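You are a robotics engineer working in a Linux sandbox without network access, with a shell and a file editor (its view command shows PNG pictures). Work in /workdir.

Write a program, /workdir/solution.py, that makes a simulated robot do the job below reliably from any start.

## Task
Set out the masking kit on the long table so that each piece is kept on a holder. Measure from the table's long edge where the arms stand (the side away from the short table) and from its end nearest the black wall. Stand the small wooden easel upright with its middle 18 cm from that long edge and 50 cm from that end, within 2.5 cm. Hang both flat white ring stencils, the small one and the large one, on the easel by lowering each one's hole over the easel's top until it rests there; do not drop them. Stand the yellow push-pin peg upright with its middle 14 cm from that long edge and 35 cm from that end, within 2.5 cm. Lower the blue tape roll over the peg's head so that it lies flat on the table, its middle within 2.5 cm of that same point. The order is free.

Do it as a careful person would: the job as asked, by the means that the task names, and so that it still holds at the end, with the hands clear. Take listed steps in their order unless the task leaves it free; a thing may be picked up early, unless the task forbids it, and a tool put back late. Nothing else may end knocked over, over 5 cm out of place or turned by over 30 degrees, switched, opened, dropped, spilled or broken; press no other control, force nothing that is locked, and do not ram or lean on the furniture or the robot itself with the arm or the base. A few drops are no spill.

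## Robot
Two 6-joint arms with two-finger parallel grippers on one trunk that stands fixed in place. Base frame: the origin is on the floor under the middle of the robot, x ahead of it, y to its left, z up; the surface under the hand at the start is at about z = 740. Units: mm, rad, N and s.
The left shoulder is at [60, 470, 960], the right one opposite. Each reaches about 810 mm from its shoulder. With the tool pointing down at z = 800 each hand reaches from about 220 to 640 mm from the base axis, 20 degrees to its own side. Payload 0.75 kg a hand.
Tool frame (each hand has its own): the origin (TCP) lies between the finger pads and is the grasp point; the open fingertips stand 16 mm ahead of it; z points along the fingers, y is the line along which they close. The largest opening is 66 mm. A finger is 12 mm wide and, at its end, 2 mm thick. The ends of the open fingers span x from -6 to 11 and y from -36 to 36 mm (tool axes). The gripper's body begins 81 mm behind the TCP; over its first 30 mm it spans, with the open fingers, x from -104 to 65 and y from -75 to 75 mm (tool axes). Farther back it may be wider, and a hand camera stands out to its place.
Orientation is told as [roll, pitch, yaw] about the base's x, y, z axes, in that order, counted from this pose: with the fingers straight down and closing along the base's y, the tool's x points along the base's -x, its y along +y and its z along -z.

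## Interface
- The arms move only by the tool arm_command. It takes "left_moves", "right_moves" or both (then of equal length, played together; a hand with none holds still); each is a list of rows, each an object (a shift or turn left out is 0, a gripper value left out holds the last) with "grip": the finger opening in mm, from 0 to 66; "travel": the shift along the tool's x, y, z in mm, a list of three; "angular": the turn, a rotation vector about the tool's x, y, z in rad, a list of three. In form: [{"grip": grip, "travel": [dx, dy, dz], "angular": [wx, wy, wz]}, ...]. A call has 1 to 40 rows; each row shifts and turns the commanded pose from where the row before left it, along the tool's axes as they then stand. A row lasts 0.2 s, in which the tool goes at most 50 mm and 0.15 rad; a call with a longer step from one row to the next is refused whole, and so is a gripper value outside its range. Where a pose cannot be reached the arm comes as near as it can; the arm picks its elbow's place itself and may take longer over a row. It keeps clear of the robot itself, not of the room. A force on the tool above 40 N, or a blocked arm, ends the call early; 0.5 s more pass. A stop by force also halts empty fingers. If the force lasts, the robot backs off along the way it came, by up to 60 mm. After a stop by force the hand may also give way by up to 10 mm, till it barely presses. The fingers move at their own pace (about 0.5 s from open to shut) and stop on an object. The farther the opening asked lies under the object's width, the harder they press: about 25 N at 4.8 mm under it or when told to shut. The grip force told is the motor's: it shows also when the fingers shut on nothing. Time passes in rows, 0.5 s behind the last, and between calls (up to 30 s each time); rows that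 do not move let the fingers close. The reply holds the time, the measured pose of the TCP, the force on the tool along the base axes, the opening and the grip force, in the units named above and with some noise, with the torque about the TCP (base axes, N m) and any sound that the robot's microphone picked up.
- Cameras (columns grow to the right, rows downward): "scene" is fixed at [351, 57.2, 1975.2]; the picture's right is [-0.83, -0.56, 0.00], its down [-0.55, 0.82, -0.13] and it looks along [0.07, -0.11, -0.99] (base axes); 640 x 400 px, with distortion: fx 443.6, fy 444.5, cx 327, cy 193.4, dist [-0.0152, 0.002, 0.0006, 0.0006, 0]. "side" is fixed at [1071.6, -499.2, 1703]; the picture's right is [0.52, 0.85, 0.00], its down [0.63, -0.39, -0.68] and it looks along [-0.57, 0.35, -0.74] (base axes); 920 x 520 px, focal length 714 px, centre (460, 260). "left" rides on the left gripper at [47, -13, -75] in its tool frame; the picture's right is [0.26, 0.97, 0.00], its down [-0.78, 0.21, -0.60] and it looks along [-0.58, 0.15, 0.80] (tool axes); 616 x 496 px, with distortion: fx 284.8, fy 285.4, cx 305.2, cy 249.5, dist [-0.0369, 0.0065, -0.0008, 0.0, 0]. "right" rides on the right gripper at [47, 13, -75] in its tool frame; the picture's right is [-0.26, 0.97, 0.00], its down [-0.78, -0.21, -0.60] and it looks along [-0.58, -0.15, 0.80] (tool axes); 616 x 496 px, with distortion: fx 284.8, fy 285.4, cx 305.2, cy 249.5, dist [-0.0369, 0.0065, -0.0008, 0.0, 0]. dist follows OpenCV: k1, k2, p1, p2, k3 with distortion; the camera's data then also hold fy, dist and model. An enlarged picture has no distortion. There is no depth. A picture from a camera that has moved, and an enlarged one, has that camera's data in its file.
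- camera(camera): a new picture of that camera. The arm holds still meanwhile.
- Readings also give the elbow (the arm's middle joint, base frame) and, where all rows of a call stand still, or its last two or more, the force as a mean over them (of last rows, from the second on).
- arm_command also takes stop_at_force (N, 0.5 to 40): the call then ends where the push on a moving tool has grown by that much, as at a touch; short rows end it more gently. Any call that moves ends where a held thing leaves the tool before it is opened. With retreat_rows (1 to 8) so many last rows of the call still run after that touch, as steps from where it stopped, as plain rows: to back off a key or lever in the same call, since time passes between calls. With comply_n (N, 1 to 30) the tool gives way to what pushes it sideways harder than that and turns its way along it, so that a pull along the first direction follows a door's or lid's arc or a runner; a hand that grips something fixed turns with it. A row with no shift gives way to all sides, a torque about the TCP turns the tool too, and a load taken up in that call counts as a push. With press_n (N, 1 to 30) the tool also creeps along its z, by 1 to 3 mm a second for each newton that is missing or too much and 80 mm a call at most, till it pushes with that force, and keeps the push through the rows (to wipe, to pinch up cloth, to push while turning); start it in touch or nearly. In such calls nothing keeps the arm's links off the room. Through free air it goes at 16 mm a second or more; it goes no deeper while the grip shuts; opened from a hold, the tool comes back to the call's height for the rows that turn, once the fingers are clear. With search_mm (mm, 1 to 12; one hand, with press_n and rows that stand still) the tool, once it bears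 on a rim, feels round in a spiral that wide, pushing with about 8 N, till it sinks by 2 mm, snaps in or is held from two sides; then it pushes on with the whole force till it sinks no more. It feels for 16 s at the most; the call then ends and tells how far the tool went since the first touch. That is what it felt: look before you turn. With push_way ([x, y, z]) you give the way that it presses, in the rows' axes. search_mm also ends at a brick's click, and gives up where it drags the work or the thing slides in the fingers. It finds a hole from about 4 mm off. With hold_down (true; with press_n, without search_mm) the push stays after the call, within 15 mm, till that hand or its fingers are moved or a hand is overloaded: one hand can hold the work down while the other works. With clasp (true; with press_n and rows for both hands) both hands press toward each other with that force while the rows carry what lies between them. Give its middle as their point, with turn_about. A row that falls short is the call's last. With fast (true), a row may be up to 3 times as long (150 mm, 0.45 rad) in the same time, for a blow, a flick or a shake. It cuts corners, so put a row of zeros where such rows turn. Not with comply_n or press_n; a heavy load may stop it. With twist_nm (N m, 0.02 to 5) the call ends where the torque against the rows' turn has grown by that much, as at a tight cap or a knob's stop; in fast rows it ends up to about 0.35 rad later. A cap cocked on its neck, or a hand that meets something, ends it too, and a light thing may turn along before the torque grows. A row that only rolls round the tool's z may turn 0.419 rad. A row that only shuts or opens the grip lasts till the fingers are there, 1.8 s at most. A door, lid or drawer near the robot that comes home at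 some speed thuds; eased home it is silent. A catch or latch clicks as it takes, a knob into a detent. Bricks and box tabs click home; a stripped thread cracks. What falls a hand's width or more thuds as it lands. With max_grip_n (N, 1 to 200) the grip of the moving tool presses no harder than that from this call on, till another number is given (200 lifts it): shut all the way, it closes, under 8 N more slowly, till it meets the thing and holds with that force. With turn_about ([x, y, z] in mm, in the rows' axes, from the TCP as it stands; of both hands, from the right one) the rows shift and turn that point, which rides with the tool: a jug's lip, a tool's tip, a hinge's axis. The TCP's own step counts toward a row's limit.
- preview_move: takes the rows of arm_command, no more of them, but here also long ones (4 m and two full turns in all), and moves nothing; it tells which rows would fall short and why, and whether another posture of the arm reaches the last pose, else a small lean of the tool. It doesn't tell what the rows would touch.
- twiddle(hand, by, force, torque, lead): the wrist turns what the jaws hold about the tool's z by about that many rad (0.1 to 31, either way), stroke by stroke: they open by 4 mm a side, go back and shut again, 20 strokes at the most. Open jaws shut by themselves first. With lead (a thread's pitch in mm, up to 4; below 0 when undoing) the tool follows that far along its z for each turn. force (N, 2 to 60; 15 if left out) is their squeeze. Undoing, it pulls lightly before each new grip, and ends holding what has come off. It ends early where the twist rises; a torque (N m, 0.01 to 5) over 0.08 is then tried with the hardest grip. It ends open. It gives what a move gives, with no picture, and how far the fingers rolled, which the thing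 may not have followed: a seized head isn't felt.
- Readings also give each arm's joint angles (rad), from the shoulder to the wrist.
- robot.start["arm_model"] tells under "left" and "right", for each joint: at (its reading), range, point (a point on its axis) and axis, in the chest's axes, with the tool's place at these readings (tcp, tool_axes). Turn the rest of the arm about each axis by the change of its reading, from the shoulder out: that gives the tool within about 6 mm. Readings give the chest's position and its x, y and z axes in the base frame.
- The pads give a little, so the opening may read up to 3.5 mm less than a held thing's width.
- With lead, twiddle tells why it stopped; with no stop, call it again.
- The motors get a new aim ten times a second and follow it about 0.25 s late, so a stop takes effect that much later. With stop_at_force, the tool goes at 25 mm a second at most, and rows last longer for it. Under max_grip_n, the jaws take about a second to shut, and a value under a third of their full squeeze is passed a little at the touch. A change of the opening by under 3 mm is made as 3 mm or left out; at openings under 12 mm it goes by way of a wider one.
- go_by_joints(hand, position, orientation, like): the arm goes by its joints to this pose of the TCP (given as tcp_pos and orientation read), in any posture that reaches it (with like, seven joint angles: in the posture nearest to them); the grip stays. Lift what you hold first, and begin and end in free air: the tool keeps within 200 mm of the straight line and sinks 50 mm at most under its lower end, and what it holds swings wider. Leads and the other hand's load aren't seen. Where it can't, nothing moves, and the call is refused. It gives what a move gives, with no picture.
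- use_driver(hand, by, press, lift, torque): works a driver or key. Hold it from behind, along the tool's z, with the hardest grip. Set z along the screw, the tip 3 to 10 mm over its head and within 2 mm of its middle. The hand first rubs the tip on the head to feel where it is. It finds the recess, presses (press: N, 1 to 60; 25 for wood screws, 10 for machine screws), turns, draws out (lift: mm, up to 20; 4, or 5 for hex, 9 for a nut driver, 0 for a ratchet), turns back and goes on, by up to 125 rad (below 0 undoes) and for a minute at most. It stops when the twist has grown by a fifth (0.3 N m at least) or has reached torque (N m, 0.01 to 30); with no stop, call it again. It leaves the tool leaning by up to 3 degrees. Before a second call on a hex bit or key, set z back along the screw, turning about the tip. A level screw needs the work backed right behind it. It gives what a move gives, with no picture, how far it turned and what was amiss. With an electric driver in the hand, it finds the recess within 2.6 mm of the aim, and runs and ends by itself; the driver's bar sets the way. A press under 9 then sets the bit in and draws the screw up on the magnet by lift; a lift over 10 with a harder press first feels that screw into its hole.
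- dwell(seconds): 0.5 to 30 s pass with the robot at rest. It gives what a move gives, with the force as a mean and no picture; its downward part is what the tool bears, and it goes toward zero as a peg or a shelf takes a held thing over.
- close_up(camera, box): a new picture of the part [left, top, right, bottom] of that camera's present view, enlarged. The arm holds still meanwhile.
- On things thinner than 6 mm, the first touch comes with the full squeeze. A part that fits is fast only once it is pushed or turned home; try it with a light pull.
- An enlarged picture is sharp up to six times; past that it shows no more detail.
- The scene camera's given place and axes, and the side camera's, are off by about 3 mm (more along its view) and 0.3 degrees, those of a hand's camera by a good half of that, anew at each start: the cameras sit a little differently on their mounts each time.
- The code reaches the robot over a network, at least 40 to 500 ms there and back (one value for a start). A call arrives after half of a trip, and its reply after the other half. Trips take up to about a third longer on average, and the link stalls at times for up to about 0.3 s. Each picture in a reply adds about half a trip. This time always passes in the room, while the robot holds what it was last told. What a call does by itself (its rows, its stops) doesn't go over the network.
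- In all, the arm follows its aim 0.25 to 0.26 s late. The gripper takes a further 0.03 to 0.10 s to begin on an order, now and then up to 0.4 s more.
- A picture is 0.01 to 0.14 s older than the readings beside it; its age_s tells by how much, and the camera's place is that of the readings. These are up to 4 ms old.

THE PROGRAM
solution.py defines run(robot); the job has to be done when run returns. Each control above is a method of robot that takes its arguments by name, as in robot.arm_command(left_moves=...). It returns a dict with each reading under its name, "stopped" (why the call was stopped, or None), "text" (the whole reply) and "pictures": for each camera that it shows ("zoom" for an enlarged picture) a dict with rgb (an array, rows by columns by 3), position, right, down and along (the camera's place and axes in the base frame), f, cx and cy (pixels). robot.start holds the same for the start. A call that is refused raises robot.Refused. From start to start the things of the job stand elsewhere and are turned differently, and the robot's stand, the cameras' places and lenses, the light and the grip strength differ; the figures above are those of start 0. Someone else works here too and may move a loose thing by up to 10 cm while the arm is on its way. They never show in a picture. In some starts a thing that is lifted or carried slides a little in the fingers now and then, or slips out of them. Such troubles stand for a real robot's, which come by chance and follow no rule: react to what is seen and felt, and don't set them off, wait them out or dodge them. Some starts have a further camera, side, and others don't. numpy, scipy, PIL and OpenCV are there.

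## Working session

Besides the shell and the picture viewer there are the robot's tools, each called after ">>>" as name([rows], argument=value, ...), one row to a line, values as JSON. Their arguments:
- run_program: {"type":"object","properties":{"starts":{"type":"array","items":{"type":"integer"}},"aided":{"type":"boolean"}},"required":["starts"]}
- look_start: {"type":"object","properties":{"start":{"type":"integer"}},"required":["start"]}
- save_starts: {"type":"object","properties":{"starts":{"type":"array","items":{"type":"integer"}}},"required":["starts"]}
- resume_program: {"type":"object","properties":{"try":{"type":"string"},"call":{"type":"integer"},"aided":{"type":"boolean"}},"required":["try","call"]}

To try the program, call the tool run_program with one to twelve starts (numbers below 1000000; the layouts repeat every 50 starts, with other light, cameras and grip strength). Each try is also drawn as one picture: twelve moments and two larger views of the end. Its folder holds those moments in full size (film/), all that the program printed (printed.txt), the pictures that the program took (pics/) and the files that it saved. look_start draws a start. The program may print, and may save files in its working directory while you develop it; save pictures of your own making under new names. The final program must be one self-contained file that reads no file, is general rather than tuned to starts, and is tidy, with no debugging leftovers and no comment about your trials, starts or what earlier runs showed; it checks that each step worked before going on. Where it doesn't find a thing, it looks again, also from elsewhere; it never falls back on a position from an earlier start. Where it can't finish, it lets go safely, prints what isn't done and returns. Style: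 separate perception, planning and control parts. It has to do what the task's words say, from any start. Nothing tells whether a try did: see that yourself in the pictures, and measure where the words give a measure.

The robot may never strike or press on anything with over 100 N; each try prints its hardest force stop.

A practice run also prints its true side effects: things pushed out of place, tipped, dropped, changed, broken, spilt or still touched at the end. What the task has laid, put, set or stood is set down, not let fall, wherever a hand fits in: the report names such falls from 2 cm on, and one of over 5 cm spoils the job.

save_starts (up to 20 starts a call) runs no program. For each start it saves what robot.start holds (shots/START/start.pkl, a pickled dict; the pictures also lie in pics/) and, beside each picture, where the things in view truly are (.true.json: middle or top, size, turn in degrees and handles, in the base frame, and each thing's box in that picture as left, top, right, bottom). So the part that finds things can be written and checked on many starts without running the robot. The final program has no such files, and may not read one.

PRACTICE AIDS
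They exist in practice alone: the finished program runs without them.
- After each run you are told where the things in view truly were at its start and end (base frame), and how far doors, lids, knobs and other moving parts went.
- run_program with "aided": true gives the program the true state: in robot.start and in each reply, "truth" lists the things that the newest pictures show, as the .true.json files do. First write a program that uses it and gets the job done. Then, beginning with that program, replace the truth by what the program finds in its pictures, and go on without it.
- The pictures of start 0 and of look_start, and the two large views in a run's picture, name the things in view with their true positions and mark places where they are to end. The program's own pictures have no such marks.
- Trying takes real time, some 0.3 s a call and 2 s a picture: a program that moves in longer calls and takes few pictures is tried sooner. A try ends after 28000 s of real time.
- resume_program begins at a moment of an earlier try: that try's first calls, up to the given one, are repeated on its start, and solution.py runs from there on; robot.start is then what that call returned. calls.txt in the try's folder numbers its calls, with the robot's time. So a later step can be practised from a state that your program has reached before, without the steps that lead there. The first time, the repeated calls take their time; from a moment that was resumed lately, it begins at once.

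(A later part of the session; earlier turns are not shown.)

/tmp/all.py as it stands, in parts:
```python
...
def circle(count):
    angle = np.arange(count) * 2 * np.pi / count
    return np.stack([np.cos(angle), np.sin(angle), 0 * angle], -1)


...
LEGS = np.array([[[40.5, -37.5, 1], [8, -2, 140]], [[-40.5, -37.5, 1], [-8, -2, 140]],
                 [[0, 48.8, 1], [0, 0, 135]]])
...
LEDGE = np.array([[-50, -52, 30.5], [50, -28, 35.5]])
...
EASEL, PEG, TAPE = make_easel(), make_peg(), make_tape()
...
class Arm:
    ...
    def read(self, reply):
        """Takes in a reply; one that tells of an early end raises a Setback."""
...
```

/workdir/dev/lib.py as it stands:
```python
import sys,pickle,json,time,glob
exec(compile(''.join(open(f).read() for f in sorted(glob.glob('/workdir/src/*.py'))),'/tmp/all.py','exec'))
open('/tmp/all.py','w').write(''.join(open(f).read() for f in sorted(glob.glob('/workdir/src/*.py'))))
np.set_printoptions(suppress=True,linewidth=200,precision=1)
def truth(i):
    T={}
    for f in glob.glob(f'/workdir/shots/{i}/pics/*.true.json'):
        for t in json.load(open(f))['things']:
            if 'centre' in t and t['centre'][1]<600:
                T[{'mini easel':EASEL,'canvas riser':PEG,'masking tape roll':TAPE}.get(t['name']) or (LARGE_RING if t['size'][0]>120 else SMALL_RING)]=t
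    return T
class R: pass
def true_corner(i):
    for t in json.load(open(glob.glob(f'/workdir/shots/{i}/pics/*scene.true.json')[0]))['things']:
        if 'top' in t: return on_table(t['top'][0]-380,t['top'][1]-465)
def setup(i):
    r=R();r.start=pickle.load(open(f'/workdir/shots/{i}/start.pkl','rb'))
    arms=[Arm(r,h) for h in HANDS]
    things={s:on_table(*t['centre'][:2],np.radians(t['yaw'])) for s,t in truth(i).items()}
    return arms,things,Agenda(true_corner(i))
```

```bash
cd /workdir; for d in runs/013_*; do echo == $d; grep "INJECT\|SETBACK\|PLAN\|END" $d/log.txt | cut -c1-130; done; grep -A60 INJECT runs/013_start52/log.txt | grep -v "picture\|watch" | sed 's/mini e.*canvas/canvas/' | cut -c1-170 | head -50
```

```text
== runs/013_start52
[  33.4] PLAN easel  ('left', 6.6, 0.5, 'lean 35', '[444.8 189.2  -0.1] yaw -75 tilt 0.1')
[  79.8] PLAN peg  ('right', 22, 0.9, 'lean 35', '[525.8   8.6   0.1] yaw -120 tilt 0.1')
[  98.4] INJECT peg 4
[ 101.4] SETBACK the right arm lost its load (injected)
[ 143.4] PLAN large ring  ('left', 20.0, 2.0, 'lean 30', '[263.3 309.9  -0.6] yaw -15 tilt 0.3')
[ 231.9] PLAN peg  ('right', 22, 0.9, 'lean 35', '[538.7   1.    0. ] yaw 45 tilt 0.0')
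[ 242.5] SETBACK the peg is no longer where it was
[ 281.1] PLAN small ring  ('left', 20.0, 0.0, 'lean 0', '[258.3 161.5  -0.3] yaw -60 tilt 0.1')
[ 371.7] END real 1234 cpu 74
== runs/013_start54
[  45.7] PLAN easel  ('left', 6.6, 1.2, 'lean 51', '[463.8 229.4  -0.2] yaw 86 tilt 0.1')
[ 107.4] PLAN peg  ('right', 22, 0.9, 'lean 35', '[557.4  -4.6  -0.1] yaw -120 tilt 0.1')
[ 135.2] INJECT peg 9
[ 140.6] SETBACK the right arm lost its load (injected)
[ 156.3] PLAN peg  ('right', 22, 0.9, 'lean 35', '[519.3 -31.9  -0. ] yaw 75 tilt 0.1')
[ 211.8] PLAN tape roll  ('right', 13.0, 0.0, 'lean 0', '[ 383.1 -320.6   -0.6] yaw 105 tilt 0.2')
[ 240.5] INJECT tape roll 3
[ 244.8] SETBACK the right arm lost its load (injected)
[ 257.2] PLAN tape roll  ('right', 13.0, 0.0, 'lean 0', '[ 392.6 -298.1   -0.5] yaw 150 tilt 0.2')
[ 313.3] PLAN large ring  ('left', 20.0, 0.0, 'lean 0', '[312.8 263.1  -0.4] yaw 60 tilt 0.2')
[ 378.6] PLAN small ring  ('left', 20.0, 0.0, 'lean 0', '[308.6 114.6  -0.2] yaw 60 tilt 0.1')
[ 440.0] END real 1331 cpu 46
== runs/013_start59
[  42.5] PLAN easel  ('left', 6.6, 0.2, 'lean 50', '[561.9 148.7   0.2] yaw -132 tilt 0.5')
[ 102.9] PLAN peg  ('right', 22, 0.0, 'lean 0', '[ 427.1 -251.5    0.1] yaw 0 tilt 0.1')
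[ 155.2] PLAN tape roll  ('right', 13.0, 0.0, 'lean 0', '[ 334.7 -254.     0.1] yaw 30 tilt 0.1')
[ 183.7] INJECT tape roll 5
[ 188.1] SETBACK the right arm lost its load (injected)
[ 201.0] PLAN tape roll  ('right', 13.0, 0.0, 'lean 0', '[ 349.4 -218.     0.2] yaw 30 tilt 0.0')
[ 253.2] PLAN large ring  ('left', 20.0, 2.0, 'lean 30', '[258.7 219.7   0.6] yaw -15 tilt 0.2')
[ 316.1] PLAN small ring  ('left', 20.0, 0.0, 'lean 0', '[253.8  70.5   0.4] yaw 75 tilt 0.2')
[ 373.9] END real 1157 cpu 48
== runs/013_start68
[  37.8] PLAN easel  ('left', 6.6, 0.2, 'lean 50', '[514.  256.1  -0. ] yaw 137 tilt 0.3')
[  87.4] PLAN peg  ('left', 22, 1.8, 'lean 50', '[572.4  27.3  -0.1] yaw -60 tilt 0.1')
[  98.0] SETBACK the peg is no longer where it was
[ 106.3] PLAN peg  ('left', 22, 0.9, 'lean 35', '[601.2 118.5  -0.1] yaw -30 tilt 0.1')
[ 127.9] INJECT peg 2
[ 130.9] SETBACK the left arm lost its load (injected)
[ 142.0] PLAN peg  ('left', 22, 0.9, 'lean 35', '[603.6 117.5  -0.1] yaw 135 tilt 0.1')
[ 198.2] PLAN tape roll  ('right', 13.0, 0.0, 'lean 0', '[ 382.1 -332.3   -0.6] yaw 45 tilt 0.2')
[ 219.8] INJECT tape roll 4
[ 223.1] SETBACK the right arm lost its load (injected)
[ 234.8] PLAN tape roll  ('right', 13.0, 0.0, 'lean 0', '[ 384.1 -308.2   -0.6] yaw 75 tilt 0.2')
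[ 282.8] PLAN large ring  ('left', 20.0, 2.0, 'lean 30', '[262.  316.1  -0.3] yaw 105 tilt 0.1')
[ 342.8] PLAN small ring  ('left', 20.0, 0.0, 'lean 0', '[257.4 167.5  -0.2] yaw 90 tilt 0.1')
[ 395.9] END real 1271 cpu 50
== runs/013_start70
[  34.0] PLAN easel  ('left', 6.6, 0.5, 'lean 35', '[634.1 173.6   0. ] yaw -171 tilt 0.2')
[  80.9] PLAN peg  ('right', 22, 0.3, 'lean 20', '[ 534.1 -185.    -0. ] yaw -15 tilt 0.1')
[  92.6] SETBACK the peg is no longer where it was
[  99.4] PLAN peg  ('right', 22, 0.0, 'lean 0', '[ 479.8 -168.9   -0. ] yaw -15 tilt 0.0')
[ 132.3] PLAN tape roll  ('right', 13.0, 0.0, 'lean 0', '[ 397.8 -282.6    0.5] yaw 60 tilt 0.1')
[ 153.0] INJECT tape roll 4
[ 155.9] SETBACK the right arm lost its load (injected)
[ 168.6] PLAN tape roll  ('right', 13.0, 0.0, 'lean 0', '[ 410.5 -188.5    0.5] yaw 135 tilt 0.1')
[ 206.8] PLAN large ring  ('left', 20.0, 2.0, 'lean 30', '[309.1 262.    0.5] yaw 150 tilt 0.4')
[ 260.6] PLAN small ring  ('left', 20.0, 0.0, 'lean 0', '[303.8 112.5   0.5] yaw -150 tilt 0.3')
[ 306.1] END real 1053 cpu 45
== runs/013_start77
[  39.8] PLAN easel  ('left', 6.6, 0.2, 'lean 50', '[610.1  40.1   0.1] yaw -67 tilt 0.1')
[  80.6] INJECT easel 2
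[  83.7] SETBACK the left arm lost its load (injected)
[  97.4] PLAN easel  ('left', 6.6, 0.2, 'lean 50', '[582.7  37.2   0.1] yaw -66 tilt 0.1')
[ 148.6] PLAN peg  ('right', 22, 0.9, 'lean 35', '[ 637.9 -132.1   -0. ] yaw -165 tilt 0.1')
[ 171.2] INJECT peg 8
[ 175.5] SETBACK the right arm lost its load (injected)
[ 189.5] PLAN peg  ('right', 22, 0.9, 'lean 35', '[ 596.4 -130.9   -0. ] yaw 15 tilt 0.1')
[ 239.6] PLAN tape roll  ('right', 13.0, 0.0, 'lean 0', '[ 513.6 -316.2   -0.4] yaw -150 tilt 0.1')
[ 287.8] PLAN large ring  ('left', 20.0, 0.0, 'lean 0', '[313.7 252.   -0.5] yaw 45 tilt 0.3')
[ 342.8] PLAN small ring  ('left', 20.0, 0.0, 'lean 0', '[309.2 103.6  -0.2] yaw 75 tilt 0.1')
[ 398.3] END real 1246 cpu 53
[  98.4] INJECT peg 4
[  98.4]     truth canvas[542, -5, 751] y-111.0 t90 maskin[280, -120, 752] y-52.0 t0
[ 101.4] STOPPED lost its load (injected)
[ 101.4] SETBACK the right arm lost its load (injected)
[ 105.2]   right retrace at [532.4  12.2  56.9] err [ 6.9  3.4 31.1] 2.7deg gap 40.3 gf 0.1 F [-15.2, -15.5, 4.9] bend 0.81
[ 110.5]   right withdraw at [524.  -12.4 271.7] err [ 0.2 -5.  31.6] 2.9deg gap 40.3 gf 0.1 F [10.4, 11.1, -1.7] bend 1.03
[ 113.2]   fit#44 small ring sup 1.00 vis 1.00 [258.3 161.5  -0.3] yaw 0 tilt 0.1 d [-0.   0.  -0.3] rot [-0.1 -0.1 -0. ] confirm
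[ 113.2]   fit#45 large ring sup 0.97 vis 1.00 [263.3 309.9  -0.6] yaw 0 tilt 0.3 d [ 0.  -0.  -0.6] rot [-0.2 -0.2  0. ] confirm
[ 113.2]   fit#46 tape roll sup 1.00 vis 1.00 [ 278.2 -119.1   -0.5] yaw 0 tilt 0.0 d [-0.  -0.  -0.5] rot [ 0.  0. -0.] confirm
[ 113.2]   fit#47 peg sup 0.35 vis 0.80 [537.2   1.7   0. ] yaw 0 tilt 0.0 d [11.5 -6.9  0. ] rot [ 0. -0.  0.] confirm
[ 113.2]   fit#48 peg sup 0.35 vis 0.80 [537.    1.6   0. ] yaw -0 tilt 0.0 d [3.  1.6 0. ] rot [-0. -0. -0.] confirm
[ 113.2]   fit#49 peg sup 0.33 vis 0.80 [545.9  -1.1   0. ] yaw -0 tilt 0.0 d [-4.1  2.9  0. ] rot [ 0.  0. -0.] confirm
[ 113.2]   fit#50 easel sup 0.95 vis 0.76 [407.6  93.7   0. ] yaw -105 tilt 0.1 d [-0. -0.  0.] rot [ 0.1 -0.1  0. ] confirm
[ 113.2]   fit#51 peg sup 0.35 vis 0.80 [537.2   1.7   0. ] yaw 0 tilt 0.0 d [11.4 -6.9  0. ] rot [ 0. -0.  0.] confirm
[ 113.2]   fit#52 peg sup 0.35 vis 0.80 [537.    1.6   0. ] yaw 0 tilt 0.0 d [3.  1.6 0. ] rot [ 0. -0.  0.] confirm
[ 113.2]   fit#53 peg sup 0.33 vis 0.80 [545.9  -1.1  -0. ] yaw -0 tilt 0.0 d [-4.1  2.9 -0. ] rot [ 0.  0. -0.] confirm
[ 143.4]   fit#54 peg sup 0.23 vis 0.80 [534.7  14.2  -0. ] yaw 0 tilt 0.0 d [ 8.9  5.6 -0. ] rot [ 0.  0. -0.] confirm
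[ 143.4]   fit#55 peg sup 0.35 vis 0.46 [547.5 -19.7   0. ] yaw 0 tilt 0.0 d [-2.5 -3.7  0. ] rot [ 0. -0.  0.] confirm
[ 143.4]   fit#56 peg sup 0.25 vis 0.80 [534.6  14.1  -0. ] yaw -0 tilt 0.0 d [ 0.6  2.1 -0. ] rot [ 0.  0. -0.] confirm
[ 143.4]   fit#57 peg sup 0.37 vis 0.60 [535.6 -14.5   0. ] yaw 0 tilt 0.0 d [ 1.6 -2.5  0. ] rot [ 0. -0.  0.] confirm
[ 143.4]   fit#58 peg sup 0.61 vis 0.62 [537.3  -2.3   0.1] yaw 0 tilt 0.0 d [ 11.5 -10.9   0.1] rot [0. 0. 0.] confirm
[ 143.4]   fit#59 peg sup 0.61 vis 0.62 [537.3  -2.5   0.1] yaw 0 tilt 0.0 d [-0.7  1.5  0.1] rot [0. 0. 0.] confirm
[ 143.4]   fit#60 peg sup 0.27 vis 0.52 [562.  -11.9  -0. ] yaw -0 tilt 0.0 d [ 4.   0.1 -0. ] rot [-0. -0. -0.] confirm
[ 143.4]   fit#61 peg sup 0.61 vis 0.62 [537.3  -2.3   0.1] yaw 0 tilt 0.0 d [15.3 -2.3  0.1] rot [0. 0. 0.] confirm
[ 143.4]   fit#62 peg sup 0.00 vis 0.00 [525.8   8.6   0. ] yaw 0 tilt 0.0 d [0. 0. 0.] rot [0. 0. 0.] confirm
[ 143.4]   fit#63 peg sup 0.00 vis 0.00 [525.8   8.6   0. ] yaw 0 tilt 0.0 d [0. 0. 0.] rot [0. 0. 0.] confirm
[ 143.4]   fit#64 peg sup 0.31 vis 0.26 [537.6   6.    0. ] yaw 0 tilt 0.0 d [11.8 -2.5  0. ] rot [0. 0. 0.] confirm
[ 143.4]   fit#65 peg sup 0.57 vis 0.46 [545.1   2.5  -0. ] yaw -0 tilt 0.0 d [-0.9  2.5 -0. ] rot [-0. -0. -0.] confirm
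[ 143.4]   fit#66 peg sup 0.18 vis 0.66 [548.  -14.8   0. ] yaw -0 tilt 0.0 d [-2.   1.2  0. ] rot [ 0.  0. -0.] confirm
[ 143.4]   fit#67 peg sup 0.61 vis 0.46 [545.1   2.6  -0. ] yaw 0 tilt 0.0 d [15.1 -1.4 -0. ] rot [0. 0. 0.] confirm
[ 143.4]   fit#68 peg sup 0.30 vis 0.54 [535.1   8.8   0. ] yaw 0 tilt 0.0 d [9.3 0.3 0. ] rot [-0.  0. -0.] confirm
[ 143.4]   fit#69 peg sup 0.30 vis 0.54 [535.1   9.    0. ] yaw 0 tilt 0.0 d [1.1 1.  0. ] rot [-0. -0.  0.] confirm
[ 143.4]   fit#70 peg sup 0.42 vis 0.48 [545.5   6.3  -0. ] yaw 0 tilt 0.0 d [-4.5  2.3 -0. ] rot [-0.  0.  0.] confirm
[ 143.4]   fit#71 peg sup 0.23 vis 0.80 [533.  -20.7  -0. ] yaw -0 tilt 0.0 d [ 3.  -4.7 -0. ] rot [-0.  0. -0.] confirm
[ 143.4]   fit#72 peg sup 1.00 vis 0.08 [538.7   0.9   0. ] yaw 0 tilt 0.0 d [12.9 -7.7  0. ] rot [ 0.  0. -0.] confirm
[ 143.4]   fit#73 peg sup 1.00 vis 0.10 [539.3   1.8   0. ] yaw -0 tilt 0.0 d [ 1.3 -2.2  0. ] rot [ 0. -0. -0.] confirm
[ 143.4]   fit#74 peg sup 0.00 vis 0.40 [518.   0.   0.] yaw 0 tilt 0.0 d [0. 0. 0.] rot [0. 0. 0.] confirm
[ 143.4]   fit#75 peg sup 0.00 vis 0.00 [525.8   8.6   0. ] yaw 0 tilt 0.0 d [0. 0. 0.] rot [0. 0. 0.] confirm
[ 143.4]   fit#76 peg sup 0.00 vis 0.00 [525.8   8.6   0. ] yaw 0 tilt 0.0 d [0. 0. 0.] rot [0. 0. 0.] confirm
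```

```bash
cd /workdir; cat dev/sheet2.py; cat dev/t_refit.py; python dev/sheet2.py 013_start52:4,47,54,55,58,65,72,36; grep -n "peg sup" runs/013_start52/log.txt | awk '$0 ~ /check_place|check_hold/' | cut -c1-120; python - <<'E'
exec(open('/workdir/dev/lib.py').read())
pts=np.vstack([EASEL.balls[:,:3]+EASEL.balls[:,3:]*d for d in np.vstack([circle(16),circle(16)[:,[0,2,1]],circle(16)[:,[2,0,1]]])])
H=ConvexHull(pts)
vol=[np.pi*3.3**2*np.linalg.norm(b-a) for a,b in LEGS]+[np.prod(LEDGE[1]-LEDGE[0])]
com=np.average(list(LEGS.mean(1))+[LEDGE.mean(0)],axis=0,weights=vol);print(com,vol)
for eq,s in zip(H.equations,H.simplices):
    p=com-(eq[:3]@com+eq[3])*eq[:3]; A=pts[s]
    w=np.linalg.lstsq(np.vstack([A.T,np.ones(3)]),np.r_[p,1],rcond=None)[0]
    if w.min()>-0.02 and np.linalg.norm(np.cross(A[1]-A[0],A[2]-A[0]))>800: print((-eq[:3]).round(3).tolist(),round(-(eq[:3]@com+eq[3])),A.round().tolist(),w.round(2).tolist())
E
```

```text
import sys,glob,cv2,numpy as np
t=[]
for a in sys.argv[1:]:
    r,ns=a.split(':')
    for n in ns.split(','): t.append(cv2.imread(glob.glob(f'/workdir/runs/{r}/fit_{int(n):03d}_0.jpg')[0]))
while len(t)%4: t.append(t[0]*0)
cv2.imwrite('/workdir/viz/a.png',np.vstack([np.hstack(t[i:i+4]) for i in range(0,len(t),4)]))
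from fits import *
np.set_printoptions(suppress=True,precision=1,linewidth=220)
name=sys.argv[1]; rows={}
for d in sorted(glob.glob('/workdir/runs/'+sys.argv[2]+'*')):
    D=load(d); o=offset(D)
    for f in D['fits']:
        if f['name']!=name or f['who']=='check_hold' or f['hanging']: continue
        t=truth(f)
        if not t: continue
        r=S.fit_pose(SH[name],f['guess'],view(f))
        e0,e1=(np.linalg.norm((np.array(t['centre'])-o-centre(name,x))[:2]) for x in (f['frame'],r.frame))
        rows.setdefault(f['who'],[]).append([e0,e1,f['support'],r.support,f['visible'],r.visible])
        if r.support<0.7 and r.visible>0.15: print(d[-8:],f['n'],f['who'],np.array(rows[f['who']][-1]).round(2).tolist())
np.set_printoptions(precision=2)
for k,v in rows.items(): print(k,len(v),np.mean(v,0),np.min(v,0),np.max(v,0))
113:[  85.5]   fit#35 peg sup 1.00 vis 0.80 [525.7   9.9  -0.2] yaw -120 tilt 0.1 d [-0.1  1.3 -0.2] rot [-0.   0.1 -0. 
115:[  88.0]   fit#36 peg sup 1.00 vis 0.80 [526.3  10.8  -0.5] yaw -120 tilt 0.1 d [ 0.6  2.3 -0.5] rot [-0.   0.1 -0. 
119:[  92.8]   fit#37 peg sup 1.00 vis 0.72 [526.7  10.9   0. ] yaw -120 tilt 0.0 d [0.4 0.  0. ] rot [-0.  0.  0.] chec
123:[  95.6]   fit#38 peg sup 1.00 vis 0.72 [526.7  10.4   0.2] yaw -120 tilt 0.0 d [ 0.  -0.4  0.2] rot [-0.  0.  0.] c
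130:[  98.4]   fit#39 peg sup 1.00 vis 0.30 [527.7  12.6  26.9] yaw -120 tilt 0.2 d [ 0.2 -0.6  0.1] rot [-0.  0. -0.] c
336:[ 240.0]   fit#131 peg sup 0.00 vis 0.00 [538.7   1.    0. ] yaw 45 tilt 0.0 d [0. 0. 0.] rot [0. 0. 0.] check_place
338:[ 242.5]   fit#132 peg sup 0.20 vis 0.88 [543.7   8.9   0. ] yaw 45 tilt 0.0 d [5.  7.8 0. ] rot [-0.  0.  0.] check
[  0.  -20.8  53.3] [np.float64(5032.471138808766), np.float64(5032.471138808766), np.float64(4878.9446901757065), np.float64(12000.0)]
[-0.0, -0.0, 1.0] 56 [[-40.0, -38.0, -2.0], [40.0, -38.0, -2.0], [-0.0, 49.0, -2.0]] [0.4, 0.4, 0.19]
[-0.824, -0.546, -0.153] 33 [[3.0, 50.0, 1.0], [50.0, -30.0, 33.0], [11.0, -1.0, 138.0]] [0.23, 0.46, 0.31]
[0.824, -0.546, -0.153] 33 [[-3.0, 50.0, 1.0], [-11.0, -1.0, 138.0], [-50.0, -30.0, 33.0]] [0.23, 0.31, 0.46]
[-0.0, 0.916, -0.402] 21 [[8.0, -6.0, 139.0], [48.0, -52.0, 34.0], [-48.0, -52.0, 34.0]] [0.26, 0.35, 0.39]
```

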